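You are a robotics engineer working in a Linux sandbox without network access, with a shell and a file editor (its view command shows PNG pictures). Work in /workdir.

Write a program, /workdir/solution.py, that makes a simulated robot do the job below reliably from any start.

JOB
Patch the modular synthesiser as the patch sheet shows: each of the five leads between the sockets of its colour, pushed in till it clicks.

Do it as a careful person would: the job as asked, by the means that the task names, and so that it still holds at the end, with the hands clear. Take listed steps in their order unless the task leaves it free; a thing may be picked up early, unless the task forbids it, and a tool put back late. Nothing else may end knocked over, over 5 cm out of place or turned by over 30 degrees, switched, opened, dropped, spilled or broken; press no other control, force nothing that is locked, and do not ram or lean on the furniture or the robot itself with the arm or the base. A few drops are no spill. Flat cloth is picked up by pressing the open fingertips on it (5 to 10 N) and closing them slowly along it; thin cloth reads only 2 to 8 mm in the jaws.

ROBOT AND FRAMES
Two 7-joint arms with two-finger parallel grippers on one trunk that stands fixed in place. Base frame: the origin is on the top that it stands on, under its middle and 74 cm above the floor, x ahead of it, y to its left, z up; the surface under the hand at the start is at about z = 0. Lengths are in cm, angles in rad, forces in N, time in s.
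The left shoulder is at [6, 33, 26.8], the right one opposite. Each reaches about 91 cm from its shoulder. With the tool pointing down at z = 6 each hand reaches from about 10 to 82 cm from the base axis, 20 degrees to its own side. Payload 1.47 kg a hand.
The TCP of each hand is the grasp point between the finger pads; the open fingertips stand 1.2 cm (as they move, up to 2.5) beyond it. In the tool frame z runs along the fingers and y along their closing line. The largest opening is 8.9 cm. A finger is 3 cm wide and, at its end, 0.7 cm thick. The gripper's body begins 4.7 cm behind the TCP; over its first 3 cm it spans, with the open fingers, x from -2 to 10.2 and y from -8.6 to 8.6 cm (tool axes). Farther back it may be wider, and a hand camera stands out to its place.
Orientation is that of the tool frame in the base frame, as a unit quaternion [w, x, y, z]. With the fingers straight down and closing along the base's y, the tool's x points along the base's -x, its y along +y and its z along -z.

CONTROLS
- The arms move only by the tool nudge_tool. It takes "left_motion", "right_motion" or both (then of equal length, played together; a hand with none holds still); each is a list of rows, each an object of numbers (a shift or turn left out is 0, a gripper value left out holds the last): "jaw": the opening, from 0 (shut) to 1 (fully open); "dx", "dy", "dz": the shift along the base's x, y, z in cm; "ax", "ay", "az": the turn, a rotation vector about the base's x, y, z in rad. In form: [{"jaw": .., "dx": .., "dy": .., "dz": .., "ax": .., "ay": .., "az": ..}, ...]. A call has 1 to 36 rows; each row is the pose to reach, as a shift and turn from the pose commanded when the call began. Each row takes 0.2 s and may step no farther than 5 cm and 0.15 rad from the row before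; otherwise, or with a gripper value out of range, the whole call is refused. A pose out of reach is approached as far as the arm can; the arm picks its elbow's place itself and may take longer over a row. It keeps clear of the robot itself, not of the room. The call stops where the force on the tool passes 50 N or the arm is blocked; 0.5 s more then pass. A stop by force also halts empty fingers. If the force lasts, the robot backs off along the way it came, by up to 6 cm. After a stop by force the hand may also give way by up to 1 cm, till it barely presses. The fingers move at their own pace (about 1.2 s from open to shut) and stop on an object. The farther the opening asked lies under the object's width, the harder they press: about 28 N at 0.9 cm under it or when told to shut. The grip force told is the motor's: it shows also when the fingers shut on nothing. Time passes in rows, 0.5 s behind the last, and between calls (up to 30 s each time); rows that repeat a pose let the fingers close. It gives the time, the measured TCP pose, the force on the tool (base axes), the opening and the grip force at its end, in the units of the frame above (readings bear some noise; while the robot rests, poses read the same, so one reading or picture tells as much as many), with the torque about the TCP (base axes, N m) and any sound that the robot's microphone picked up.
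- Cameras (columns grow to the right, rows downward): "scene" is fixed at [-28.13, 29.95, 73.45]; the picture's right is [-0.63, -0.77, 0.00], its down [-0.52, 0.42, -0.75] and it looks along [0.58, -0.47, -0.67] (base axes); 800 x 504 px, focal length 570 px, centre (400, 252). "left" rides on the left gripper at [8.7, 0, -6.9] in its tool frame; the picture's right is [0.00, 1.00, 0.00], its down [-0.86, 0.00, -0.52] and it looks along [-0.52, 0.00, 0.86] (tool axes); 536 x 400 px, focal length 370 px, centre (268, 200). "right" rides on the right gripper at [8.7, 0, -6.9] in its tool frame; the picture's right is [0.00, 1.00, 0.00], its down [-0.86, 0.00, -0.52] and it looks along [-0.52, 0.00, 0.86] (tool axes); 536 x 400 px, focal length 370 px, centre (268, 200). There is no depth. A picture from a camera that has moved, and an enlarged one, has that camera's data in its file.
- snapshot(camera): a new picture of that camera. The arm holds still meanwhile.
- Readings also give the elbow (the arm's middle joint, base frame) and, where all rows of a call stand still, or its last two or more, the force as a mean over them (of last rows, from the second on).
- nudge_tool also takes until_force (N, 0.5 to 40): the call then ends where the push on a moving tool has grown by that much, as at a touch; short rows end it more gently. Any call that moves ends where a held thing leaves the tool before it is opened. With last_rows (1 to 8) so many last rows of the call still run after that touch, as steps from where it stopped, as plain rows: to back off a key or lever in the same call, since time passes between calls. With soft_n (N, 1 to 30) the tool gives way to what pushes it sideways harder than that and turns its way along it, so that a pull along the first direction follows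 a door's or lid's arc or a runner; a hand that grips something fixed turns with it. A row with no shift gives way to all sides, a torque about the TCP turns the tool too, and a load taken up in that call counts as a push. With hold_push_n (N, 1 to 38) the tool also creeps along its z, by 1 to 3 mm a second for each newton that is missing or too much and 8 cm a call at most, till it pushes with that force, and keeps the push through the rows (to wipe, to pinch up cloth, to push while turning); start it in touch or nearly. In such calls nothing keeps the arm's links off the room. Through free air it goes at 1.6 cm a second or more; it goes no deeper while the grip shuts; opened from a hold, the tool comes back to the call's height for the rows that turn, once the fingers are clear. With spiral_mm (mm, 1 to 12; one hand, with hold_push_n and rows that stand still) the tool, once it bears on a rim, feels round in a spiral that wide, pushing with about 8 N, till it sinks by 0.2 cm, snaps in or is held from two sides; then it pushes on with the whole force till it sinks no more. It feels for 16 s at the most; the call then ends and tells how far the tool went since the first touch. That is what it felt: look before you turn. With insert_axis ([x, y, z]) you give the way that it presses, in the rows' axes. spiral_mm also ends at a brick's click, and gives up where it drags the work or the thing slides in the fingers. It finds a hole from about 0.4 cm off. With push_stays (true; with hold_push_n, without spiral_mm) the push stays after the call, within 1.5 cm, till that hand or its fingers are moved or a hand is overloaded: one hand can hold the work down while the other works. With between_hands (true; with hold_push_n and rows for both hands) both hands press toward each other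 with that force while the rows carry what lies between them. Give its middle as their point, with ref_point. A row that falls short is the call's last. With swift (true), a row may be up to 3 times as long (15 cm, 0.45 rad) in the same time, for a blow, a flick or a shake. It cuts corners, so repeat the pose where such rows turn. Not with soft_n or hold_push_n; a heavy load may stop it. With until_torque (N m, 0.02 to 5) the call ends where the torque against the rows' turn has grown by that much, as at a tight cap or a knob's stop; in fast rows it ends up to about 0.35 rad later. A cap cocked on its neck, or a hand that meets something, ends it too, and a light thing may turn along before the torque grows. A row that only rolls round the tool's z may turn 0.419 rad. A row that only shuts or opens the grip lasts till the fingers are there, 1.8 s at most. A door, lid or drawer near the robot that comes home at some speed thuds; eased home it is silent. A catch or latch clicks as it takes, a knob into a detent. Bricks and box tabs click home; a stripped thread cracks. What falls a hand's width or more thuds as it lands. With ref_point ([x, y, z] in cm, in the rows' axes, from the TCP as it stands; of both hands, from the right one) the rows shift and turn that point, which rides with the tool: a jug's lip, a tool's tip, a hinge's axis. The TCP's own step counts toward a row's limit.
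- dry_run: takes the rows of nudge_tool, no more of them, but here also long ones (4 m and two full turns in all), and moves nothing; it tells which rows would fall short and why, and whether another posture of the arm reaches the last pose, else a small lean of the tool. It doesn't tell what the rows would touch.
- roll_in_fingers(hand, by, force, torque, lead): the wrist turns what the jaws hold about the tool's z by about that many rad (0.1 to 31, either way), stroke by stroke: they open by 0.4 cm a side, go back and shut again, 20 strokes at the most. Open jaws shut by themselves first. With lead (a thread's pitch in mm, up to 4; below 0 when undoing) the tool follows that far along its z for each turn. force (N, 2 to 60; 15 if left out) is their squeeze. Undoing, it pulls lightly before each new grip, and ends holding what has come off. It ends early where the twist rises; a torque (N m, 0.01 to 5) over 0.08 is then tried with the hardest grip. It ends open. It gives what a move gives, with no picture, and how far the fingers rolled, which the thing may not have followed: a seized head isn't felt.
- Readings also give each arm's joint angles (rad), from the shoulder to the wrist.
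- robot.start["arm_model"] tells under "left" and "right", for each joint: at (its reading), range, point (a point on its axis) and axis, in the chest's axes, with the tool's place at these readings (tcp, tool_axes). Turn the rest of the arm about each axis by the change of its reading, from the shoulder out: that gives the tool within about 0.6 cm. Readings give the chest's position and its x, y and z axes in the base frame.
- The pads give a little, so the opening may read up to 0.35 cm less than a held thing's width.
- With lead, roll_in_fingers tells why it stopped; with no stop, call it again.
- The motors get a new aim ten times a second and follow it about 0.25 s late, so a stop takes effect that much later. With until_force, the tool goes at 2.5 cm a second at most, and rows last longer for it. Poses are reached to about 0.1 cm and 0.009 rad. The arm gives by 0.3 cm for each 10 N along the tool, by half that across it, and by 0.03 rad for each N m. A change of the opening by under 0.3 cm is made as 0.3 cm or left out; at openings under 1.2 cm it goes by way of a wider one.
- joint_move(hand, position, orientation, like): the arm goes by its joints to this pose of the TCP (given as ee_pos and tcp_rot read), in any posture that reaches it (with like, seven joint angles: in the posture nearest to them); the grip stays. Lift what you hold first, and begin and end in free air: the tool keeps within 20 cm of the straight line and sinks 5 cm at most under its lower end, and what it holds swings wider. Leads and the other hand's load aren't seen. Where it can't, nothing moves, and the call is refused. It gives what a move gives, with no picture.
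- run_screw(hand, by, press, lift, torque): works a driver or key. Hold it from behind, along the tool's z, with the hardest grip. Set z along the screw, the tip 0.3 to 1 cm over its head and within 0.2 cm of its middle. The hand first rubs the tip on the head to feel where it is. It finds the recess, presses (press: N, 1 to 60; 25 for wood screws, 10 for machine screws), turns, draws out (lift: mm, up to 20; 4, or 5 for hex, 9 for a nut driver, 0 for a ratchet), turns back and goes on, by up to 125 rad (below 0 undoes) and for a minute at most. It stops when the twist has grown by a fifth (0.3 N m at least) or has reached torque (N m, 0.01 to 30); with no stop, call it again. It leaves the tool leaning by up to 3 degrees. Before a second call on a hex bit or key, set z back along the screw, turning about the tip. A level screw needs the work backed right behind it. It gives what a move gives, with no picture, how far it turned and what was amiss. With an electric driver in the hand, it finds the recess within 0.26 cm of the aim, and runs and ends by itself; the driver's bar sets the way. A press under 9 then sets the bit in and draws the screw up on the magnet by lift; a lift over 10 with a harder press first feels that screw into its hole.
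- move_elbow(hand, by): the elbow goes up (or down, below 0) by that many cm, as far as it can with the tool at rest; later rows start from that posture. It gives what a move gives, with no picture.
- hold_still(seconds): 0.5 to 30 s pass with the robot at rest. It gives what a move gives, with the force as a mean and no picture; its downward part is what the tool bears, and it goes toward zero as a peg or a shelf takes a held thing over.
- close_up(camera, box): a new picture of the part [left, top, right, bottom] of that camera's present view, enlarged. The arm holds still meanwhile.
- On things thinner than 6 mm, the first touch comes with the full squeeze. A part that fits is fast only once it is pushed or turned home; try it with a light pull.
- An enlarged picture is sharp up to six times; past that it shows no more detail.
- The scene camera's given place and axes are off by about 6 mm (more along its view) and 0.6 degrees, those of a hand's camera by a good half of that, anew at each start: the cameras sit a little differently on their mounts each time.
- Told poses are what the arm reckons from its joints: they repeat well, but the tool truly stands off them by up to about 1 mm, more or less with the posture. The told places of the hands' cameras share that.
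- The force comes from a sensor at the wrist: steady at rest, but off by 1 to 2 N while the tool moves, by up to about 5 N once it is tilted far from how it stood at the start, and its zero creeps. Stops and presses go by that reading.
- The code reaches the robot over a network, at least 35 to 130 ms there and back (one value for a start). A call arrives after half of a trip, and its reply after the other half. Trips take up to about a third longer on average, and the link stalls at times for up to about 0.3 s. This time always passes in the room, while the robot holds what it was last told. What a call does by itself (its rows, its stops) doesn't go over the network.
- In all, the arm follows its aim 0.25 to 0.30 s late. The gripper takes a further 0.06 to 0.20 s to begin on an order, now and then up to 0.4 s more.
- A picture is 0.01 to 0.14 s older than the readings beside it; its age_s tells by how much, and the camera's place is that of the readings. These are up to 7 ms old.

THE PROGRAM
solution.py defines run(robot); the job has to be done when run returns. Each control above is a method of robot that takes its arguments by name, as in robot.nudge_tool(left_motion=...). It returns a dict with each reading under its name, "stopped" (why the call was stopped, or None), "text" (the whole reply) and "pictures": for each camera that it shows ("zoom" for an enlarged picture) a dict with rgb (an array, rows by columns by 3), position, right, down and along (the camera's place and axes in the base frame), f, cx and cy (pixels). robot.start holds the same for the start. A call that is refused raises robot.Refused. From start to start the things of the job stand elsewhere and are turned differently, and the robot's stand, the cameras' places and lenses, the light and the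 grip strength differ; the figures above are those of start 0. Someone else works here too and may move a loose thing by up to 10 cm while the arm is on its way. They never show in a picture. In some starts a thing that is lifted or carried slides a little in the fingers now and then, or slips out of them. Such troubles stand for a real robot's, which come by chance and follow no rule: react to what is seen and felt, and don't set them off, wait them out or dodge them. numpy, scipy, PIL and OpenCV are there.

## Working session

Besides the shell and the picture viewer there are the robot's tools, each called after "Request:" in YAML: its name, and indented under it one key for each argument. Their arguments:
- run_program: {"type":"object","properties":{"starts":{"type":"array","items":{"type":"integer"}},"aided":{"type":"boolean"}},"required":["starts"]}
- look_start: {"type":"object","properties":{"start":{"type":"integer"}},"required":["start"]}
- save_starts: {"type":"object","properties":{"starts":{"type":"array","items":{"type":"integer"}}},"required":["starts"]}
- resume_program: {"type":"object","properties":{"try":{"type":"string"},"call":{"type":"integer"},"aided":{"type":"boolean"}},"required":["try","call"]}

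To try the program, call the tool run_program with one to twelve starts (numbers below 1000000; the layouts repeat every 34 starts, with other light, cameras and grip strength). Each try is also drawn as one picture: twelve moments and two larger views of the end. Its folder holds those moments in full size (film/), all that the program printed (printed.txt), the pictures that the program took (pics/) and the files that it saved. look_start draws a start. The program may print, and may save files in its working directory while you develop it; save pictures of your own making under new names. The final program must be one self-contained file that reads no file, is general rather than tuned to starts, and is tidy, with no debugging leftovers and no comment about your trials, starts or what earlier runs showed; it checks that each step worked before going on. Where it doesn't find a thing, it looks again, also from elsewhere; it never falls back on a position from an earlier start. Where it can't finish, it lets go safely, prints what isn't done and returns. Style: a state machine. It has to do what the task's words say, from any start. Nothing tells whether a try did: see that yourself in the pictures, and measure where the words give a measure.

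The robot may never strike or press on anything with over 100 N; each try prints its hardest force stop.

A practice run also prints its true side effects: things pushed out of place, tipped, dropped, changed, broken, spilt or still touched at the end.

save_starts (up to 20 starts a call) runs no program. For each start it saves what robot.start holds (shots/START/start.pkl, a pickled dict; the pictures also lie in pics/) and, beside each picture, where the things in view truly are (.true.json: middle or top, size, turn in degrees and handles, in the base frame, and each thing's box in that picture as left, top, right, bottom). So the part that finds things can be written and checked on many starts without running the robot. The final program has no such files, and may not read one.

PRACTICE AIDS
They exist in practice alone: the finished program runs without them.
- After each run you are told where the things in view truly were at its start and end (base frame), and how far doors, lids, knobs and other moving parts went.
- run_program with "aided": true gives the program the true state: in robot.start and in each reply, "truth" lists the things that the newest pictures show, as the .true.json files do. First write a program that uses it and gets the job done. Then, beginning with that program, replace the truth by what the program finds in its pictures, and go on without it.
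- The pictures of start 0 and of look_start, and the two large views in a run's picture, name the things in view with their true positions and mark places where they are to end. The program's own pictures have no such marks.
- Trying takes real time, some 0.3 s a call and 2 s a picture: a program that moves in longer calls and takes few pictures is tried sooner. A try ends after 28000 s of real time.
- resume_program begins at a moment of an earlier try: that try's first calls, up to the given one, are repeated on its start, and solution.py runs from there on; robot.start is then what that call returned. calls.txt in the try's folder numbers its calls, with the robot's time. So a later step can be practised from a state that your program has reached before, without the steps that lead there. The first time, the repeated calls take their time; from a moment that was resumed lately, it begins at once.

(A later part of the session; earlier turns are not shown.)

```bash
cd /workdir && cat src/j_job.py
```

```text
# ------------------------------------------------------------------ the job

MOST_STEPS, MOST_TROUBLES, MOST_TRIES = 160, 25, 12
ENTERED = 0.55  # a pin that is this deep is in its socket
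# The pushes on a plug: how far it may stand out to need none, and their force.
PUSHES = ((0.15, 28), (0.15, 30), (0.15, 32), (0.2, 34), (0.3, 36), (0.4, 0))


class State(enum.Enum):
    SURVEY = enum.auto()
    SEARCH = enum.auto()
    CHOOSE = enum.auto()
    CLEAR = enum.auto()
    PICK = enum.auto()
    CATCH = enum.auto()
    INSERT_FIRST = enum.auto()
    TAKE = enum.auto()
    INSERT_SECOND = enum.auto()
    VERIFY = enum.auto()
    RECOVER = enum.auto()
    UNPLUG = enum.auto()
    PUT_BACK = enum.auto()
    FINISH = enum.auto()
    DONE = enum.auto()


class Job:
    """The state machine.  Each state is the method of its name, and gives the next state."""

    def __init__(self, robot):
        self.room = Room()
        self.arms = Arms(robot, self.room)
        self.eyes = Eyes(self.arms, self.room)
        self.plan = Planner(self.arms, self.room)
        self.state = State.SURVEY
        self.steps = self.troubles = 0
        self.tries = dict.fromkeys(COLOURS, 0)
        self.patch, self.surveyed = None, set()
        self.seated = {}
        self.lying = {colour: [] for colour in COLOURS}
        self.piles, self.failed = set(), []
        # The lead in work: who holds and who inserts, and where its plugs sit in their hands.
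        self.colour = self.ends = self.target = self.pinched = self.hanging = self.held = None
        self.holder, self.inserter = self.holders = HANDS
        self.setbacks, self.missed = 0, []

    def run(self):
        while self.state is not State.DONE:
            self.step()

    def step(self):
        self.steps += 1
        if self.steps > MOST_STEPS or self.troubles > MOST_TROUBLES:
            self.state = State.FINISH
        try:
            self.state = getattr(self, self.state.name.lower())()
        except Trouble as trouble:
            print(f"{self.state.name}: {trouble}")
            self.troubles += 1
            self.setbacks += 1
            self.state = State.RECOVER

    def missing(self):
        """The leads that are not in yet, those with the shortest span first."""
        spans = {c: np.linalg.norm(np.subtract(*SOCKETS[ends])) for c, ends in self.patch.items()}
        return sorted((c for c, ends in self.patch.items() if any(i not in self.seated for i in ends)),
                      key=spans.get)

    def ends_for(self, holder):
        """The sockets of the lead in work, in the order in which they are filled."""
        return sorted(self.patch[self.colour], key=lambda i: (i not in self.seated, SIDE[holder] * SOCKETS[i][1]))

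    # Finding things.

    def survey(self):
        """Find the synthesiser, read the sheet and note where the plugs lie."""
        arms = self.arms
        if self.steps == 1:
            arms.move({h: shifted(arms.pose[h], (-8 * (arms.pose[h][0] > 25), 0, 7)) for h in HANDS})
        for hand in HANDS:
            arms.go_home(hand)
        hand = HANDS[self.troubles % 2 - 1]
        self.eyes.find_synth(hand)
        self.patch = self.patch or self.eyes.read_patch(hand)
        for hand in (hand, OTHER[hand]):
            if hand not in self.surveyed:
                self.eyes.calibrate(hand)
                self.scan(hand)
                self.surveyed.add(hand)
            arms.go_home(hand)
        return State.CHOOSE

    def search(self):
        """Look over the table again for leads that are not where they were."""
        self.relocate(self.holder)
        for hand in (self.holder, self.inserter):
            if not all(self.lying[colour] for colour in self.missing()):
                self.scan(hand, thorough=True)
            self.arms.go_home(hand)
        for colour in self.missing():
            self.tries[colour] += 3 * (not self.lying[colour])
        return State.CHOOSE

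    def relocate(self, hand):
        """Find the synthesiser anew from above.  Gives the picture."""
        self.arms.go_home(OTHER[hand])
        for view in self.eyes.panel_views(hand):
            if self.eyes.place_synth(view, 0.3, self.seated):
                return view
        return self.eyes.find_synth(hand)

    def scan(self, hand, thorough=False):
        """Note the plugs that lie on one hand's side."""
        for count, view in enumerate(self.eyes.table_views(hand), 1):
            self.note(view)
            counts = [len(self.lying[colour]) for colour in self.missing()]
            if count >= 2 and 1 not in counts and not (thorough and 0 in counts):
                break

    def note(self, view):
        found = {colour: self.eyes.lying_plugs(view, colour)[:2] for colour in self.missing()}
        self.piles |= tangles(view, found)
        for colour, plugs in found.items():
            for plug in self.lying[colour]:
                if all(np.linalg.norm(plug.front - new.front) > 2.5 for new in plugs):
                    plugs.append(plug)
            self.lying[colour] = plugs[:2]

    def choose(self):
        """Decide on the next lead, the plug to take and the hand that takes it."""
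        todo = [colour for colour in self.missing() if self.tries[colour] < MOST_TRIES]
        if not todo or "pop" in self.arms.sounds:
            return State.VERIFY
        seen = [colour for colour in todo if self.lying[colour]]
        if not seen:
            return State.SEARCH
        self.colour = min(seen, key=lambda c: sum((upper, c) in self.piles for upper in seen) + self.tries[c] // 3)
        self.tries[self.colour] += 1
        self.setbacks, self.missed, self.hanging = 0, [], HANGING
        self.holders = self.plan.holders(self.ends_for, self.seated)
        for plug in self.lying[self.colour]:
            plug.neighbours &= set(todo)
        way = first(self.plan.seizures(self.lying[self.colour], self.holders, self.others(), self.failed))
        if way is None:
            self.lying[self.colour] = []
            raise Trouble(f"the {self.colour} lead is out of reach")
        self.holder, direct, *self.target = way
        self.inserter, self.ends = OTHER[self.holder], self.ends_for(self.holder)
        return State.PICK if direct else State.CLEAR

    # Taking a lead from the table.

    def seize(self):
        """Close the holder's fingers on the chosen plug.  Gives it in their frame, or None if it lies otherwise."""
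        arms, hand, (expected, part, angles, posture) = self.arms, self.holder, self.target
        _, radius, jaw = PARTS_TO_TAKE[part]
        arms.go_home(self.inserter)
        arms.grip(hand, LOOK_JAW)
        self.swing(hand, posture)
        self.lying[self.colour].remove(expected)
        plug = self.eyes.refine_lying(hand, self.colour, expected)
        if plug is None:
            arms.grip(hand, OPENING)
            self.note(self.eyes.look(hand))
            return None
        grip = table_grip(plug, part, angles, self.others())[0]
        _, near, _ = table_approach(grip, 0)
        if not arms.can_follow(hand, [near, grip], jaw):
            self.lying[self.colour].append(plug)
            self.failed.append((part, plug.front))
            return None
        self.lying[self.colour] = []
        self.failed.append((part, plug.front))
        arms.move({hand: near}, jaw, rest=3)
        if arms.move({hand: shifted(grip, 1.2 * UP)}, step=1.0, until_force=4):
            raise Trouble("something is in the way of the plug")
        if arms.move({hand: grip}, step=0.15, until_force=3):
            arms.move({hand: shifted(arms.pose[hand], 0.1 * UP)})
        arms.grip(hand, 0)
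        self.expect_width(hand, radius)
        return between_pads(plug.in_tool(arms.pose[hand]))

    def swing(self, hand, posture, floor=0.0, cord=NO_CORD):
        """Bring an arm to a posture, with its tool above `floor` and clear of the points of a cord."""
        self.room.cord = cord
        try:
            if not self.arms.swing(hand, posture, lambda place: place[2] > floor):
                raise Trouble(f"the {hand} hand has no clear way")
        finally:
            self.room.cord = NO_CORD

    def holds(self, hand, radius):
        return -0.2 < self.arms.width[hand] - 2 * radius < 0.15

    def expect_width(self, hand, radius):
        if not self.holds(hand, radius):
            raise Trouble(f"the {hand} hand does not hold the {self.colour} plug")

    def draw(self, hand, poses):
        """Move a hand that holds a lead, but do not pull hard on it."""
        for pose in poses:
            stops = []
            while self.arms.move({hand: pose}, step=1.5, until_force=4.5):
                stops.append(self.arms.pose[hand][:3])
                if len(stops) > 6 or len(stops) > 1 and np.linalg.norm(stops[-1] - stops[-2]) < 1.5:
                    raise Trouble(f"the {self.colour} lead is caught")

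    def others(self):
        return [plug for colour in self.missing() for plug in self.lying[colour]]

    def set_down(self, hand, held, steps):
        """Lay a held plug on the table and leave it there."""
        arms = self.arms
        self.draw(hand, steps[:-1])
        arms.move({hand: steps[-1]}, step=0.3, until_force=3)
        laid = held.in_base(arms.pose[hand])
        self.lying[self.colour] = [Plug(np.r_[laid.front[:2], BARREL_RADIUS], heading(azimuth_of(laid.axis)))]
        arms.grip(hand, arms.width[hand] + 1.2)
        arms.leave(hand, [shifted(arms.pose[hand], 12 * UP)])

    def clear(self):
        """Move a plug to where its pin can be pinched."""
        others = [plug for plug in self.others() if plug is not self.target[0]]
        # The lead's other plug follows along its cord.
        others += [Plug(plug.along(10), plug.axis) for plug in self.lying[self.colour] if plug in others]
        held = self.seize()
        if held is not None:
            steps = self.plan.clearing(self.holder, held, self.holders, others)
            if steps is None:
                self.held, self.holder, self.inserter = held, self.inserter, self.holder
                return State.PUT_BACK
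            self.set_down(self.holder, held, steps)
        return State.CHOOSE

    def pick(self):
        """The holder pinches a plug's pin and lifts the lead off the table."""
        arms, hand = self.arms, self.holder
        pinched = self.seize()
        if pinched is None:
            return State.CHOOSE
        down = arms.pose[hand]
        try:
            self.draw(hand, [shifted(down, 5.5 * UP)])
            self.draw(hand, [self.plan.lift(hand)])
        except Trouble:
            if self.holds(hand, PIN_RADIUS):
                arms.move({hand: shifted(down, 1.0 * UP)}, step=1.5, until_force=6)
            raise
        self.pinched = pinched
        return State.CATCH

    # Plugging a lead in.

    def catch(self):
        """The inserter takes the plug that hangs free."""
        arms, holder, hand = self.arms, self.holder, self.inserter
        plan = first(self.plan.catches(holder, self.ends, self.seated, self.pinched, self.hanging, self.missed))
        if plan is None:
            raise Trouble("there is no place to catch the plug")
        hang, azimuth, postures = plan
        self.swing(holder, postures[holder], min(LIFT_Z, arms.pose[holder][2], hang[2]) - 3)
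        arms.grip(hand, LOOK_JAW)
        self.swing(hand, postures[hand], cord=hanging_cord(self.hanging, hang))
        self.missed.append(azimuth - hang[3])
        plug, seen = self.hanging_plug(azimuth)
        self.hanging = plug.in_tool(arms.pose[holder])
        *_, near, grip = catch_approach(barrel_grip(plug, azimuth, CATCH_SLANT))
        if not passes_cord(grip) or not arms.can_follow(hand, [near, grip], CATCH_JAW):
            self.missed.pop()
            raise Trouble(f"the {self.colour} plug hangs awry")
        plug, _ = self.eyes.plug_in_air(hand, self.colour, plug, [near], (0.2, 0.2, 0.2, 6), seen)
        if plug is None:
            raise Trouble(f"the {self.colour} plug does not hang still")
        self.grasp(plug, barrel_grip(plug, azimuth, CATCH_SLANT))
        self.missed.pop()
        return State.INSERT_FIRST

    def hanging_plug(self, azimuth):
        """Find the hanging plug from two sides.  It may still swing, and a kinked cord holds it higher and aside."""
        expected = self.hanging.in_base(self.arms.pose[self.holder])
        for wait, rise, doubt in ((1, 0, (2.2, 2.2, 0.8, 6)), (3, 1, (3.2, 3.2, 1.5, 9)), (5, 3, (3.2, 3.2, 2, 10))):
            self.arms.call("hold_still", seconds=wait)
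            self.expect_width(self.holder, PIN_RADIUS)
            guess = Plug(expected.front + rise * UP, expected.axis)
            poses = catch_approach(barrel_grip(guess, azimuth, CATCH_SLANT))[:2]
            if self.arms.can_follow(self.inserter, poses):
                plug, seen = self.eyes.plug_in_air(self.inserter, self.colour, guess, poses, doubt)
                if plug is not None:
                    return plug, seen
        raise Trouble(f"the {self.colour} plug does not hang in view")

    def grasp(self, plug, grip, jaw=CATCH_JAW):
        """Close the inserter's fingers on a plug's barrel."""
        arms, hand = self.arms, self.inserter
        if abs(arms.width[hand] - jaw) > 0.3:
            arms.grip(hand, jaw)
        if arms.move({hand: grip}, step=1.0, until_force=4):
            raise Trouble("something is in the way of the plug")
        held = between_pads(plug.in_tool(arms.pose[hand]))
        arms.grip(hand, 0)
        self.expect_width(hand, BARREL_RADIUS)
        self.held = held

    def insert_first(self):
        arms, socket = self.arms, self.ends[0]
        for steps, postures in self.plan.carries(self.holder, socket, self.held, self.seated, arms.q):
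            if first(self.plan.takes(self.holder, self.ends, self.seated, self.pinched, postures)):
                break
        else:
            raise Trouble("there is no way to the socket")
        for step in steps[:2]:
            arms.move(step, step=2.5)
            self.expect_width(self.holder, PIN_RADIUS)
        self.insert(socket, {self.holder: steps[2][self.holder]})
        here = arms.pose[self.inserter]
        arms.leave(self.inserter, [shifted(here, 7 * heading(here[3]) + 2 * UP)])
        return State.TAKE

    def take(self):
        """The inserter takes the second plug over from the holder."""
        arms, holder, hand = self.arms, self.holder, self.inserter
        plan = first(self.plan.takes(holder, self.ends, self.seated, self.pinched, arms.q))
        if plan is None:
            raise Trouble("there is no place to hand the plug over")
        offer, angles, posture = plan
        arms.move({holder: offer}, step=2.5)
        plug = self.pinched.in_base(arms.pose[holder])
        self.swing(hand, posture, cord=np.array([self.plan.socket(self.ends[0], z) for z in range(4, 20, 2)]
                                                + [plug.along(-d) for d in (0, 2, 4)]))
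        arms.grip(hand, LOOK_JAW)
        self.expect_width(holder, PIN_RADIUS)
        plug, _ = self.eyes.plug_in_air(hand, self.colour, plug, take_approach(barrel_grip(plug, *angles))[1:3],
                                        (0.4, 0.4, 0.4, 9))
        if plug is None:
            raise Trouble(f"the {self.colour} plug is not to be seen")
        self.pinched = plug.in_tool(arms.pose[holder])
        *_, near, grip = take_approach(barrel_grip(plug, *angles))
        if not arms.can_follow(hand, [near, grip], CATCH_JAW):
            raise Trouble(f"the {self.colour} plug has turned in the fingers")
        arms.move({hand: near})
        self.grasp(plug, grip)
        self.pinched = None
        arms.grip(holder, PIN_JAW)
        arms.move({holder: backed(arms.pose[holder], x=3, z=-3)}, step=1.5)
        arms.go_home(holder)
        return State.INSERT_SECOND

    def insert_second(self):
        arms, hand = self.arms, self.inserter
        anchor = self.plan.socket(self.ends[0], 3)
        # Where no straight way leads there, the arm changes its posture within the cord's reach.
        poses = self.plan.second(hand, self.ends, self.held, self.seated, arms.q) or first(
            poses for poses in self.plan.descents(self.ends, self.held, self.seated)
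            if arms.travel(hand, shifted(poses[0], 3 * UP), poses, BARREL_JAW,
                           lambda place: np.linalg.norm(place - anchor) < 24))
        if poses is None:
            raise Trouble("there is no way to the socket")
        for pose in poses[:2]:
            arms.move({hand: pose}, step=2.0)
        self.insert(self.ends[1], {})
        return State.CHOOSE

    def insert(self, socket, escort):
        """Push the held plug home from above its socket, and leave it."""
        arms, hand = self.arms, self.inserter
        self.expect_width(hand, BARREL_RADIUS)
        view = self.eyes.look(hand)
        if not self.eyes.follow_synth(view, self.seated) and self.setbacks % 2 == 0:
            self.eyes.place_synth(view, 0.3, self.seated)
            raise Trouble("the synthesiser has moved")
        mouth = self.aim(socket, escort)
        if not self.push(mouth):
            raise Trouble(f"the {self.colour} plug does not click in")
        self.seated[socket], self.held, self.setbacks = self.colour, None, 0
        self.room.cord_height = 20.0
        arms.leave(hand, retreat(arms.pose[hand]))

    def aim(self, socket, escort):
        """Find where the pin's tip is, by a touch on the panel and a look.  Gives the socket's mouth."""
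        arms, hand = self.arms, self.inserter
        azimuth = arms.pose[hand][3]

        def tip_at(point):
            return upright(self.held, point + PIN_LENGTH * UP, azimuth)

        spot = self.room.synth.to_base(SOCKETS[socket] - (1.4, 0), PANEL_Z)
        if arms.move({hand: tip_at(spot + 1.2 * UP), **escort}, step=1.5, until_force=5):
            arms.move({hand: shifted(arms.pose[hand], 0.3 * UP)})
        if not arms.move({hand: tip_at(spot - 1.0 * UP)}, step=0.1, until_force=3):
            raise Trouble("the pin does not meet the panel")
        touch = arms.pose[hand]
        arms.move({hand: shifted(touch, self.plan.socket(socket, 0.8) - spot)}, step=0.6, rest=1)
        held, view = self.eyes.held_plug(hand, self.colour, self.held, PANEL_Z + arms.pose[hand][2] - touch[2])
        if held.score > 0.52:
            self.held = held
        if held is not self.held or not 0 < slant_of(held) < 38:
            raise Trouble(f"the {self.colour} plug sits badly in the fingers")
        return self.eyes.socket_place(view, socket)

    def push(self, mouth):
        """Bring the pin gently into its socket, push hard, and let go.  Tells whether it clicked home."""
        arms, hand = self.arms, self.inserter
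        slant = slant_of(self.held) + (-0.5, -4, 3)[self.setbacks % 3]
        above = pose_at(mouth + 0.25 * UP, arms.pose[hand][3], slant, ref=self.held.along(PIN_LENGTH))
        arms.move({hand: above}, step=0.3, until_force=3)
        self.expect_width(hand, BARREL_RADIUS)
        arms.sounds.discard("snap")
        arms.move({hand: shifted(above, -1.5 * UP)}, step=0.08, attempts=0, until_force=10)
        if self.depth() < ENTERED:
            arms.move({hand: shifted(arms.pose[hand], max(0, self.depth()) * UP)})
            arms.feel_for_hole(hand)
        if self.depth() < ENTERED:
            return False
        for attempt, (slack, force) in enumerate(PUSHES):
            if attempt or not self.firm():
                arms.grip(hand, BARREL_JAW)
                standing = self.eyes.standing_plug(hand, self.colour, mouth)
                if "snap" in arms.sounds and standing.front[2] < PANEL_Z + slack:
                    return True
                spare = 0.5 if attempt else 0.3
                self.grasp(standing, barrel_grip(standing, above[3], TAKE_SLANT, spare=spare), BARREL_JAW)
            if attempt and force:
                self.rock(mouth, (-1) ** attempt)
            if force:
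                arms.move({hand: shifted(arms.pose[hand], -2 * UP)}, step=0.1, attempts=0, until_force=force)
        return False

    def rock(self, mouth, sign):
        """Rock the held plug in its socket, so that it does not bind on one side."""
        arms, hand = self.arms, self.inserter
        azimuth, tilt, roll = arms.pose[hand][3:]
        pivot = to_tool(arms.pose[hand], mouth - 0.5 * UP)
        for lean in (3.5, -3.5, 0):
            arms.move({hand: pose_at(mouth - 0.5 * UP, azimuth, tilt + sign * lean, roll, pivot)}, rest=1, attempts=0)

    def firm(self):
        """Whether the held plug can be pushed home as it sits in the fingers."""
        pose = self.arms.pose[self.inserter]
        return slant_of(self.held) < 19 and lowest_corner(pose) > self.held.in_base(pose).front[2] + 0.05

    def depth(self):
        """How far the held plug's tip is under the panel."""
        return PANEL_Z - self.held.in_base(self.arms.pose[self.inserter]).along(PIN_LENGTH)[2]

    # Checking and putting things right.

    def verify(self):
        """See from above that no plug has come out again."""
        self.arms.sounds.clear()
        empty = self.eyes.free_sockets(self.relocate(self.inserter), self.seated)
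        for socket in empty:
            self.colour = self.seated.pop(socket)
        if empty:
            self.ends = self.ends_for(self.holder)
            raise Trouble(f"the {self.colour} lead has come out")
        return State.CHOOSE if any(self.tries[c] < MOST_TRIES for c in self.missing()) else State.FINISH

    def withdraw(self, hand):
        """Open a hand and take it out of the way."""
        arms = self.arms
        if not arms.at_home(hand):
            arms.grip(hand, max(BARREL_JAW, arms.width[hand]))
            arms.leave(hand, retreat(arms.pose[hand]))
            arms.go_home(hand)

    def recover(self):
        """Take the empty hands out of the way, and go on from what the others still hold."""
        arms = self.arms
        arms.call("hold_still", seconds=1)
        started = self.ends is not None and [socket in self.seated for socket in self.ends] == [True, False]
        if self.held and self.holds(self.inserter, BARREL_RADIUS):
            arms.leave(self.inserter, [shifted(arms.pose[self.inserter], max(0, self.depth() + 4) * UP)])
        else:
            self.held = None
        if self.held and (self.setbacks > 6 or not 0 < slant_of(self.held) < 38):
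            self.held = None
        if not self.holds(self.holder, PIN_RADIUS) or self.setbacks > 6:
            self.pinched = None
        if self.held and not started and self.pinched and self.setbacks % 3 == 0:
            self.held = None
        if not self.held:
            self.withdraw(self.inserter)
        if self.pinched:
            return State.TAKE if started else State.INSERT_FIRST if self.held else State.CATCH
        self.withdraw(self.holder)
        if self.held:
            return State.INSERT_SECOND if started else State.PUT_BACK
        if len(self.surveyed) < 2:
            return State.SURVEY
        return State.UNPLUG if started and self.setbacks < 10 else State.SEARCH

    def unplug(self):
        """Pull out the one seated plug of a lead whose other plug is loose."""
        arms, socket = self.arms, self.ends[0]
        if socket in self.eyes.free_sockets(self.relocate(self.inserter), self.seated):
            del self.seated[socket]
            return State.SEARCH
        held, taken = held_at(CATCH_SLANT), set(self.seated) - {socket}
        mate = self.plan.socket(socket) + (0, SIDE[self.holder], 0)
        for hand, azimuth in itertools.product((self.inserter, self.holder),
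                                               self.plan.azimuths(socket, held, mate, taken)):
            grip, near, above = self.plan.descent(socket, held, azimuth, (0,))
            if first(arms.stances(hand, above, arms.home, [near, grip, shifted(grip, 30 * UP)], BARREL_JAW)):
                break
        else:
            raise Trouble("there is no way to the plug")
        self.holder, self.inserter = OTHER[hand], hand
        arms.go_home(self.holder)
        arms.grip(hand, CATCH_JAW)
        if not arms.travel(hand, above, [near, grip, shifted(grip, 30 * UP)], BARREL_JAW):
            raise Trouble("there is no way to the plug")
        arms.move({hand: near}, step=1.5)
        self.grasp(Plug(self.plan.socket(socket), -UP), grip)
        arms.move({hand: shifted(grip, 2.5 * UP)}, step=0.5)
        arms.sounds.discard("pop")
        del self.seated[socket]
        return State.PUT_BACK

    def put_back(self):
        """Lay the lead that hangs from the inserter on the table, to begin anew with it."""
        arms, hand = self.arms, self.inserter
        self.lying[self.colour] = []
        holders = self.plan.holders(self.ends_for, self.seated)
        posture, steps = self.plan.laying(hand, self.held, holders, self.others())
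        self.draw(hand, [shifted(arms.pose[hand], 5 * UP)])
        self.draw(hand, [self.plan.lift(hand)])
        self.swing(hand, posture, LIFT_Z - 4)
        self.set_down(hand, self.held, steps)
        self.held = None
        return State.CHOOSE

    def finish(self):
        """Take both hands clear and tell what is not done."""
        for hand in (self.inserter, self.holder):
            try:
                self.withdraw(hand)
            except Trouble as trouble:
                print(trouble)
        missing = self.missing() if self.patch else COLOURS
        print("Not patched: " + ", ".join(missing) if missing else "All five leads are patched.")
        return State.DONE


def run(robot):
    Job(robot).run()
```

```bash
cd /workdir && cat src/g_eyes.py src/b_motion.py
```

```text
# ------------------------------------------------------------------ looking

FINGERS_ROW = 235  # below this row of a hand's picture, the fingers hide things


class Eyes:
    """Takes pictures with the hands' cameras and finds the things of the job in them."""

    def __init__(self, arms, room):
        self.arms, self.room = arms, room
        self.mounts = {h: np.zeros(6) for h in HANDS}
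        self.casts = dict.fromkeys(HANDS)
        self.lenses = {h: View(arms.robot.start["pictures"][h], h).in_tool(arms.pose[h]) for h in HANDS}

    def look(self, hand, at=None, width=None):
        """A picture from a hand; with `at`, enlarged to that width round that point."""
        if at is None:
            picture = self.arms.call("snapshot", camera=hand)["pictures"][hand]
        else:
            lens, point = self.lenses[hand], to_tool(self.arms.pose[hand], at)
            size = np.array(lens.rgb.shape[1::-1])
            half = size / 2 * min(1, width * lens.scale(point) / size[0])
            middle = np.clip(lens.project(point), half, size - half)
            box = np.r_[middle - half, middle + half].round().astype(int).tolist()
            picture = self.arms.call("close_up", camera=hand, box=box)["pictures"]["zoom"]
        return View(picture, hand, self.mounts[hand], self.casts[hand])

    def views_from(self, hand, poses):
        """Pictures from those of the poses that the hand can get to."""
        if self.arms.width[hand] < OPENING - 0.5:
            self.arms.grip(hand, OPENING)
        for pose in poses:
            if self.arms.travel(hand, pose):
                yield self.look(hand)

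    def find_synth(self, hand):
        poses = [camera_pose([24, y, PANEL_Z], 50, 0, tilt)
                 for y, tilt in ((-7, -22), (-22, -22), (8, -22), (-7, -30))]
        for view in self.views_from(hand, poses):
            if self.place_synth(view, 0.5):
                return view
        raise Trouble("the synthesiser is not to be seen")

    def place_synth(self, view, least_score, taken=()):
        """Search a whole picture for the synthesiser.  Tells whether it was found."""
        frame, score = search_synth(view)
        if score < least_score:
            return False
        rings = {i: pixel for i, pixel in spot_rings(view, frame).items() if i not in taken}
        self.room.synth = fit_synth([(view, rings)], frame)[0] if len(rings) >= 3 else frame
        return True

    def follow_synth(self, view, taken):
        """Make sure that the synthesiser still stands where it did, and refine its place."""
        free = [i for i, socket in enumerate(self.room.synth.to_base(SOCKETS, PANEL_Z))
                if i not in taken and view.shows(socket, 20) and view.project(socket)[1] < FINGERS_ROW]
        if len(free) < 3:
            return True
        rings = {i: pixel for i, pixel in spot_rings(view, self.room.synth).items() if i in free}
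        if len(rings) < max(2, 0.4 * len(free)):
            return False
        frame, _, agreeing = fit_synth([(view, rings)], self.room.synth)
        if agreeing < max(2, 0.4 * len(free)):
            return False
        if agreeing >= 4:
            self.room.synth = frame
        return True

    def calibrate(self, hand):
        """Find how a camera sits on its mount, from the sockets seen from several sides."""
        side, views = SIDE[hand], []
        for azimuth, tilt, distance in ((-90, -5, 20), (-45, -31, 36), (0, -25, 24), (90, 0, 24), (180, 0, 30)):
            poses = [camera_pose(self.room.synth.to_base((-1, aside * side), PANEL_Z), distance + back,
                                 azimuth * side, tilt + lean * heading(azimuth)[1])
                     for aside, lean, back in ((0, 0, 0), (6, 0, 3), (10, 15, 6), (10, 25, 10))]
            views += itertools.islice(self.views_from(hand, poses), 1)
        sightings = [(view, spot_rings(view, self.room.synth, 1.8)) for view in views]
        frame, mounts, agreeing = fit_synth(sightings, self.room.synth, {hand: self.mounts[hand]})
        if len(views) < 2 or agreeing < max(12, 0.8 * sum(len(rings) for _, rings in sightings)):
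            raise Trouble(f"the {hand} camera could not be calibrated")
        self.room.synth, self.mounts[hand], self.casts[hand] = frame, mounts[hand], colour_cast(views)

    def read_patch(self, hand):
        """The two sockets of each colour, as the patch sheet shows them."""
        y = self.room.synth.origin[1]
        poses = [camera_pose([42, y + aside, 16], distance, 180, tilt)
                 for aside, distance, tilt in ((0, 34, 28), (-9, 36, 24), (9, 36, 24), (0, 40, 15))]
        for view in self.views_from(hand, poses):
            reading = read_sheet(view)
            if reading:
                self.room.sheet, patch = reading
                return patch
        raise Trouble("the patch sheet could not be read")

    def table_views(self, hand):
        """Pictures of the table on one hand's side of the synthesiser."""
        side, y = SIDE[hand], self.room.synth.origin[1]
        return self.views_from(hand, [camera_pose([x, y + side * aside, 0], 42, azimuth * side, -25)
                                      for x, aside, azimuth in ((22, 25, 90), (22, 44, 90), (22, 33, 0),
                                                                (16, 20, 0), (30, 28, 45))])

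    def panel_views(self, hand):
        """Pictures of the whole panel from above."""
        middle = self.room.synth.to_base((-1, 0), PANEL_Z)
        return self.views_from(hand, [camera_pose(middle, 42, azimuth * SIDE[hand], tilt)
                                      for azimuth, tilt in ((0, -22), (-60, -10), (60, -10))])

    def free_sockets(self, view, seated):
        """Those of the sockets that should hold a plug where a picture shows a bare, colourless ring."""
        circle = 0.45 * np.array([heading(azimuth) for azimuth in range(0, 360, 15)])
        empty = set()
        for index in set(spot_rings(view, self.room.synth, 0.4)) & set(seated):
            ring = view.sample(self.room.synth.to_base(SOCKETS[index], PANEL_Z) + circle)
            if np.median(np.linalg.norm(np.log(ring / view.cast + 12) @ CHROMA, axis=1)) < 0.13:
                empty.add(index)
        return empty

    def lying_plugs(self, view, colour):
        least = 0.8 if colour == "white" else 0.66
        return [plug for plug in search_lying(view, colour)
                if plug.score > least and not self.room.hides(view.place, plug.along(-BARREL_LENGTH / 2))]

    def refine_lying(self, hand, colour, plug):
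        """A closer fit of a lying plug, or None if it is not there."""
        for _ in range(2):
            like = Likeness(self.look(hand, plug.along(-0.5), 12), colour, plug.front)
            guess, plug = plug, lying_family(plug, 0.4).fit([like], 600, np.outer((0.5, 1.0, 1.5), (1, 0, 0, 0, 0)))
            if plug.score < 0.55:
                return None
            if np.linalg.norm(plug.front - guess.front) < 0.8:
                break
        return plug

    def plug_in_air(self, hand, colour, guess, poses, doubt, earlier=()):
        """Fit a plug to pictures from some poses.  Gives it (None if it is not seen) and their likenesses."""
        likenesses = list(earlier)
        for pose in poses:
            self.arms.move({hand: pose}, rest=1)
            view = self.look(hand, guess.along(-1.2), 11 + 1.5 * doubt[0] ** 2)
            likenesses.append(Likeness(view, colour, guess.front, 0.6 if colour == "white" else 1.0))
        plug = fit_airborne(likenesses, guess, doubt)
        return plug if plug.score > (0.45 if colour == "white" else 0.6) else None, likenesses

    def held_plug(self, hand, colour, held, tip_level):
        """Where a plug sits in the fingers, and the picture.

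        One camera tells its distance poorly; the height of its tip settles that.
        """
        pose = self.arms.pose[hand]
        view = self.look(hand, to_base(pose, held.along(-0.3)), 9.0)
        return fit_held(Likeness(view.in_tool(pose), colour, held.front), held, pose, tip_level), view

    def standing_plug(self, hand, colour, mouth):
        """The plug that stands in a socket, between a hand's open fingers."""
        view = self.look(hand, mouth + 1.2 * UP, 9.0)
        return fit_standing(Likeness(view, colour, mouth), mouth)

    def socket_place(self, view, index):
        """Where a socket is by a close picture, or else by the synthesiser's frame."""
        rings = spot_rings(view, self.room.synth, 0.6)
        if index in rings:
            return view.on_level(rings[index], PANEL_Z)
        return self.room.synth.to_base(SOCKETS[index], PANEL_Z)


# ------------------------------------------------------------------- motion

SHEET_HALF, SHEET_DEPTH, SHEET_HEIGHT = 21.0, 10.6, 29.5
SHEET_LEAN = np.radians(15.0)
NO_CORD = np.zeros((0, 3))
MAST = np.array([(0, 0, 2, 4.6), (0, 0, 6, 4.0)]
                + [(x, 0, 9.3, 3.0) for x in (5.2, 2, -2, -7)]
                + [(-0.27 * h, 0, 10 + h, 3.0) for h in range(4, 56, 5)]
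                + [(-12, 0, 74, 9.0)])


def box_distance(points, low, high):
    beyond = np.maximum(np.asarray(low) - points, points - np.asarray(high))
    return np.linalg.norm(np.maximum(beyond, 0), axis=-1) + np.minimum(beyond.max(-1), 0)


def ball_distance(a, a_radii, b, b_radii):
    return (np.linalg.norm(a[:, None] - b[None], axis=-1) - a_radii[:, None] - b_radii).min()


def anywhere(place):
    return True


class Room:
    """What the arms have to keep clear of."""

    def __init__(self):
        self.synth = None
        self.sheet = None
        self.cord_height = 0.0
        self.cord = NO_CORD

    def hides(self, eye, point):
        """Whether something that stands on the table is in the way of a look at a point."""
        points = point + np.linspace(0, 1, 60)[:, None] ** 2 * (eye - point)
        shoulders = np.array([(6, 33), (6, -33), (0, 0)])
        radii = np.where(points[:, 2:] < 3, [7.6, 7.6, 5.2], [5.5, 5.5, 3.5])
        hidden = (np.linalg.norm(points[:, None, :2] - shoulders, axis=-1) < radii).any(1)
        hidden &= points[:, 2] < 25
        hidden |= box_distance(self.synth.to_local(points), np.r_[-CASE_HALF, 0], np.r_[CASE_HALF, 5.1]) < 0
        if self.sheet is not None:
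            hidden |= self.sheet_distance(points) <= 0
        return hidden.any()

    def sheet_distance(self, points):
        """The distance from the sheet and from the wall behind it."""
        if self.sheet is None:
            return np.minimum(box_distance(points, (35, -45, 0), (60, 35, 30)), 44 - points[:, 0])
        x, y, z = self.sheet.to_local(points).T
        face = z * np.sin(SHEET_LEAN) - x * np.cos(SHEET_LEAN)
        outside = np.maximum(np.c_[face, np.abs(y) - SHEET_HALF, z - SHEET_HEIGHT], 0)
        behind, aside, _ = (points - self.sheet.origin).T
        return np.minimum(np.linalg.norm(outside, axis=1), SHEET_DEPTH - 0.5 - 0.04 * np.abs(aside) - behind)

    def clearance(self, balls, working):
        """The least gap of one arm.  A working hand may come near its work."""
        points, radii = balls[MOVING], RADII[MOVING]
        gap = ball_distance(points, radii, MAST[:, :3], MAST[:, 3])
        gap = min(gap, (self.sheet_distance(points) - radii).min())
        if len(self.cord) and not working:
            gap = min(gap, ball_distance(points, radii, self.cord, 1.5))
        low = points[:, 2] - radii - (0.0 if working else 6.0)
        gap = min(gap, low[:-6].min() if working else low.min())
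        if self.synth is not None:
            local = self.synth.to_local(points)
            top = PANEL_Z - 0.4 if working else max(KNOB_Z, self.cord_height)
            case = box_distance(local, np.r_[-CASE_HALF, 0], np.r_[CASE_HALF, top])
            knobs = box_distance(local, (3.6, -13.4, 0), (5.2, 13.4, KNOB_Z))
            gap = min(gap, (np.minimum(case, knobs) - radii).min())
        return gap


class Arms:
    """Both arms: readings, checked straight moves and routes through free air."""

    def __init__(self, robot, room):
        self.robot, self.room = robot, room
        chest = np.array(robot.start["chest position"])
        self.chain = {h: Chain(robot.start["arm_model"][h], chest) for h in HANDS}
        self.pose = {h: np.array([0, 0, 0, 180.0, 0, 0]) for h in HANDS}
        self.q, self.width, self.force = {}, {}, {}
        self.random = np.random.default_rng(0)
        self.sounds = set()
        self.refused = {h: [] for h in HANDS}
        self._read(robot.start)
        self.home = {h: self.chain[h].posture(np.array([25, 50 * SIDE[h], 40, 45 * SIDE[h], 0, 0]), 0)
                     for h in HANDS}

    def _read(self, reply):
        for hand in HANDS:
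            w, x, y, z = reply[hand + "_tcp_rot"]
            axes = Rotation.from_quat([x, y, z, w]).as_matrix()
            self.pose[hand] = np.r_[reply[hand + "_ee_pos"], angles_of(axes, self.pose[hand][3])]
            self.q[hand] = np.array(reply[hand + "_joint angles"], float)
            self.width[hand] = reply[hand + "_grip_width"]
            self.force[hand] = np.array(reply[hand + "_wrist_force"], float)

    def call(self, control, **arguments):
        try:
            reply = getattr(self.robot, control)(**arguments)
        except self.robot.Refused as refusal:
            raise Trouble(f"{control} was refused: {refusal}")
        if "left_ee_pos" in reply:
            self._read(reply)
        self.sounds.update(re.findall(r"\w+", " ".join(re.findall(r"heard:(.*)", reply["text"]))))
        return reply

    # Foreseeing moves.

    def gap(self, q, working=False, openings=None, moving=HANDS):
        """The least gap of the moving arms to the room, themselves and the other arm."""
        openings = {**self.width, **(openings or {})}
        balls = {h: self.chain[h].balls(q[h], openings[h]) for h in q}
        gaps = []
        for hand, b in balls.items():
            if hand in moving:
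                gaps.append(self.room.clearance(b, working))
                gaps.append(ball_distance(b[FOREHAND], RADII[FOREHAND], b[TRUNK], RADII[TRUNK]) - 1.2)
        if len(balls) == 2:
            keep = slice(0, -8) if working else slice(None)
            left, right = balls["left"], balls["right"]
            gaps.append(ball_distance(left[keep], RADII[keep], right, RADII))
            gaps.append(ball_distance(left, RADII, right[keep], RADII[keep]))
            gaps.append(ball_distance(left[ARM], RADII[ARM], right[ARM], RADII[ARM]) - 1.5)
            for a, b in ((left, right), (right, left)):  # the robot keeps this much from its upper arms
                gaps.append(ball_distance(a[FOREHAND], RADII[FOREHAND], b[TRUNK], RADII[TRUNK]) - 5.6)
        return min(gaps)

    def shuns(self, hand, q):
        """Whether a posture lies near one to which the arm has refused to go."""
        return any(np.abs(q - posture).max() < 0.15 for posture in self.refused[hand])

    def trace(self, steps, q, openings=None, margin=0.1):
        """The joint angles after straight moves near the work, or None where they would not do."""
        q = dict(q)
        for goals in steps:
            starts = {h: self.pose_of(h, q[h], goals[h][3]) for h in goals}
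            least = min(margin, self.gap(q, True, openings, goals) - 0.1)
            slack = {h: min(0.03, self.chain[h].slack(q[h]) - 0.01) for h in goals}
            count = max(row_count(starts[h], goals[h], 4.0, 10.0) for h in goals)
            for i in range(1, count + 1):
                for hand in goals:
                    before = q[hand]
                    q[hand] = self.chain[hand].solve(starts[hand] + (goals[hand] - starts[hand]) * i / count, before)
                    if q[hand] is None or self.chain[hand].slack(q[hand]) < slack[hand] \
                            or np.abs(q[hand] - before).max() > 0.7:
                        return None
                if self.gap(q, True, openings, goals) < least:
                    return None
        return q

    def pose_of(self, hand, q, near):
        tcp, axes = self.chain[hand].forward(q)[:2]
        return np.r_[tcp, angles_of(axes, near)]

    def can_follow(self, hand, poses, jaw=None):
        """Whether a hand can go straight through some poses from where it is."""
        return self.trace([{hand: pose} for pose in poses], self.q, {hand: jaw or self.width[hand]}) is not None

    def stances(self, hand, pose, others, then=(), jaw=None):
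        """Postures for a pose from which the moves `then` are possible too, with those they end in."""
        openings = {hand: jaw or self.width[hand]}
        for swivel in (0, 0.7, -0.7):
            q = {**others, hand: self.chain[hand].posture(pose, swivel)}
            if q[hand] is not None and self.gap(q, True, openings, [hand]) > 1.0 and not self.shuns(hand, q[hand]):
                last = self.trace([{hand: p} for p in then], q, openings, 0.25)
                if last:
                    yield q[hand], last[hand]

    def swings(self, hand, start, goal, margin, within):
        """Whether one arm can go from one posture straight to another through free air."""
        count = int(np.ceil((np.abs(goal - start) * (16, 16, 12, 12, 7, 7, 3)).max())) + 1
        shares = np.arange(1, count + 1) / count
        for share in np.r_[shares[2::3], shares[::3], shares[1::3]]:
            q = start + (goal - start) * share
            if self.shuns(hand, q) or not within(self.chain[hand].forward(q)[0]) \
                    or self.gap({**self.q, hand: q}, moving=[hand]) < margin:
                return False
        return True

    def route(self, hand, goal, within):
        """Postures that lead an arm to a posture, its tool keeping to places that `within` allows, or None."""
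        start = self.q[hand]
        margin = min([1.5] + [self.gap({**self.q, hand: q}, moving=[hand]) - 0.4 for q in (start, goal)])
        if self.swings(hand, start, goal, margin, within):
            return [goal]
        trees = [[start]], [[goal]]
        for attempt in range(90):
            share = self.random.uniform(-0.1, 1.1, 7) if attempt > 1 else np.full(7, attempt)
            via = start + (goal - start) * share
            via[1:6] = (-0.8, 0, 2.0, 0, 1.85) + self.random.normal(0, min(0.3, 0.03 * attempt), 5)
            if attempt % 3 == 2:
                via[0] += self.random.normal(0, 0.6)
            if self.chain[hand].slack(via) < 0.1 or self.gap({**self.q, hand: via}, moving=[hand]) < 1.5:
                continue
            ways = []
            for tree in trees:
                near = sorted(tree, key=lambda way: np.abs(way[-1] - via)[:6].sum() + len(way))[:3]
                ways.append(next((w + [via] for w in near if self.swings(hand, w[-1], via, margin, within)), None))
                if ways[-1]:
                    tree.append(ways[-1])
            if all(ways):
                return ways[0][1:] + ways[1][-2::-1]
        return None

    # Moving.

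    def travel(self, hand, goal, then=(), jaw=None, within=anywhere):
        """Bring a hand through free air to a pose from which the moves `then` are possible.

        Tells whether there was a way.
        """
        return any(self.swing(hand, q, within) for q, _ in self.stances(hand, goal, self.q, then, jaw))

    def swing(self, hand, goal, within=anywhere):
        """Bring an arm through free air to a posture.  Tells whether there was a way."""
        for _ in range(3):
            way = None if self.shuns(hand, goal) else self.route(hand, goal, within)
            if way is None or all(self.swing_straight(hand, via) for via in way):
                return way is not None
        return False

    def swing_straight(self, hand, goal):
        """Turn the joints to a posture.  Tells whether the arm agreed to."""
        start = self.q[hand]
        count = int(np.ceil(np.abs(goal - start)[:6].max() / 1.0))
        for i in range(1, count + 1):
            q = start + (goal - start) * i / count
            tcp, axes = self.chain[hand].forward(q)[:2]
            x, y, z, w = Rotation.from_matrix(axes).as_quat()
            try:
                reply = self.call("joint_move", hand=hand, position=tcp.tolist(),
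                                  orientation=[w, x, y, z], like=q.tolist())
            except Trouble:
                self.refused[hand] += [p for p in (q, (q + self.q[hand]) / 2)
                                       if min(np.abs(p - safe).max() for safe in (self.q[hand], self.home[hand])) > 0.2]
                return False
            if reply["stopped"]:
                raise Trouble(reply["stopped"])
        return True

    def move(self, goals, jaw=None, step=4.0, rest=0, attempts=2, **options):
        """Move in a straight line.  Tells whether a touch that was felt for ended it."""
        goals = {h: np.r_[g[:3], self.pose[h][3] + wrap(g[3] - self.pose[h][3]), g[4:]]
                 for h, g in goals.items()}
        starts = {h: self.pose[h].copy() for h in goals}
        count = max(row_count(starts[h], goals[h], step, 7.5) for h in goals)
        shares = list(np.arange(1, count + 1) / count) + [1.0] * rest
        for first in range(0, len(shares), 36):
            part = shares[first:first + 36]
            motion = {h + "_motion": self.rows(h, [starts[h] + (goals[h] - starts[h]) * s
                                                   for s in part], jaw) for h in goals}
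            reply = self.call("nudge_tool", **motion, **options)
            if reply["stopped"]:
                if "until_force" in options and "left the tool" not in reply["stopped"]:
                    return True
                raise Trouble(reply["stopped"])
        for hand, goal in goals.items():
            if attempts and (np.linalg.norm(self.pose[hand][:3] - goal[:3]) > 0.5
                             or np.abs(wrap(self.pose[hand][3:] - goal[3:])).max() > 3):
                if attempts == 1:
                    raise Trouble(f"the {hand} hand fell short")
                return self.move(goals, jaw, step, rest, attempts - 1, **options)
        return False

    def rows(self, hand, poses, jaw=None):
        here = self.pose[hand]
        back = axes_of(here).T
        rows = []
        for pose in poses:
            values = np.r_[pose[:3] - here[:3], rotvec_of(axes_of(pose) @ back)]
            rows.append(dict(zip(("dx", "dy", "dz", "ax", "ay", "az"), map(float, values))))
            if jaw is not None:
                rows[-1]["jaw"] = float(jaw / OPENING)
        return rows

    def grip(self, hand, opening):
        """Set the fingers and tell how far apart they came to rest."""
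        self.call("nudge_tool", **{hand + "_motion": [{"jaw": float(min(1, opening / OPENING))}] * 3})
        return self.width[hand]

    def feel_for_hole(self, hand):
        """Press down gently and feel round till the tool sinks."""
        self.call("nudge_tool", **{hand + "_motion": [{}] * 5}, hold_push_n=10, spiral_mm=4, insert_axis=[0, 0, -1])

    def at_home(self, hand):
        return np.abs(self.q[hand] - self.home[hand]).max() < 0.12

    def go_home(self, hand):
        if not self.at_home(hand) and not self.swing(hand, self.home[hand]):
            raise Trouble(f"the {hand} hand has no way back")

    def leave(self, hand, poses):
        """Go through poses that lead away from the work, as far as the arm gets."""
        for pose in poses:
            here = self.pose[hand]
            reachable = (here + (pose - here) * share for share in (1, 0.7, 0.4, 0.2))
            goal = next((p for p in reachable if self.can_follow(hand, [p])), None)
            if goal is not None:
                self.move({hand: goal}, step=1.5, attempts=0)


def row_count(start, goal, step, angle):
    change = goal - start
    spin = np.hypot(change[3], change[4]) + abs(change[5])
    return max(1, int(np.ceil(max(np.linalg.norm(change[:3]) / step, spin / angle))))
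```

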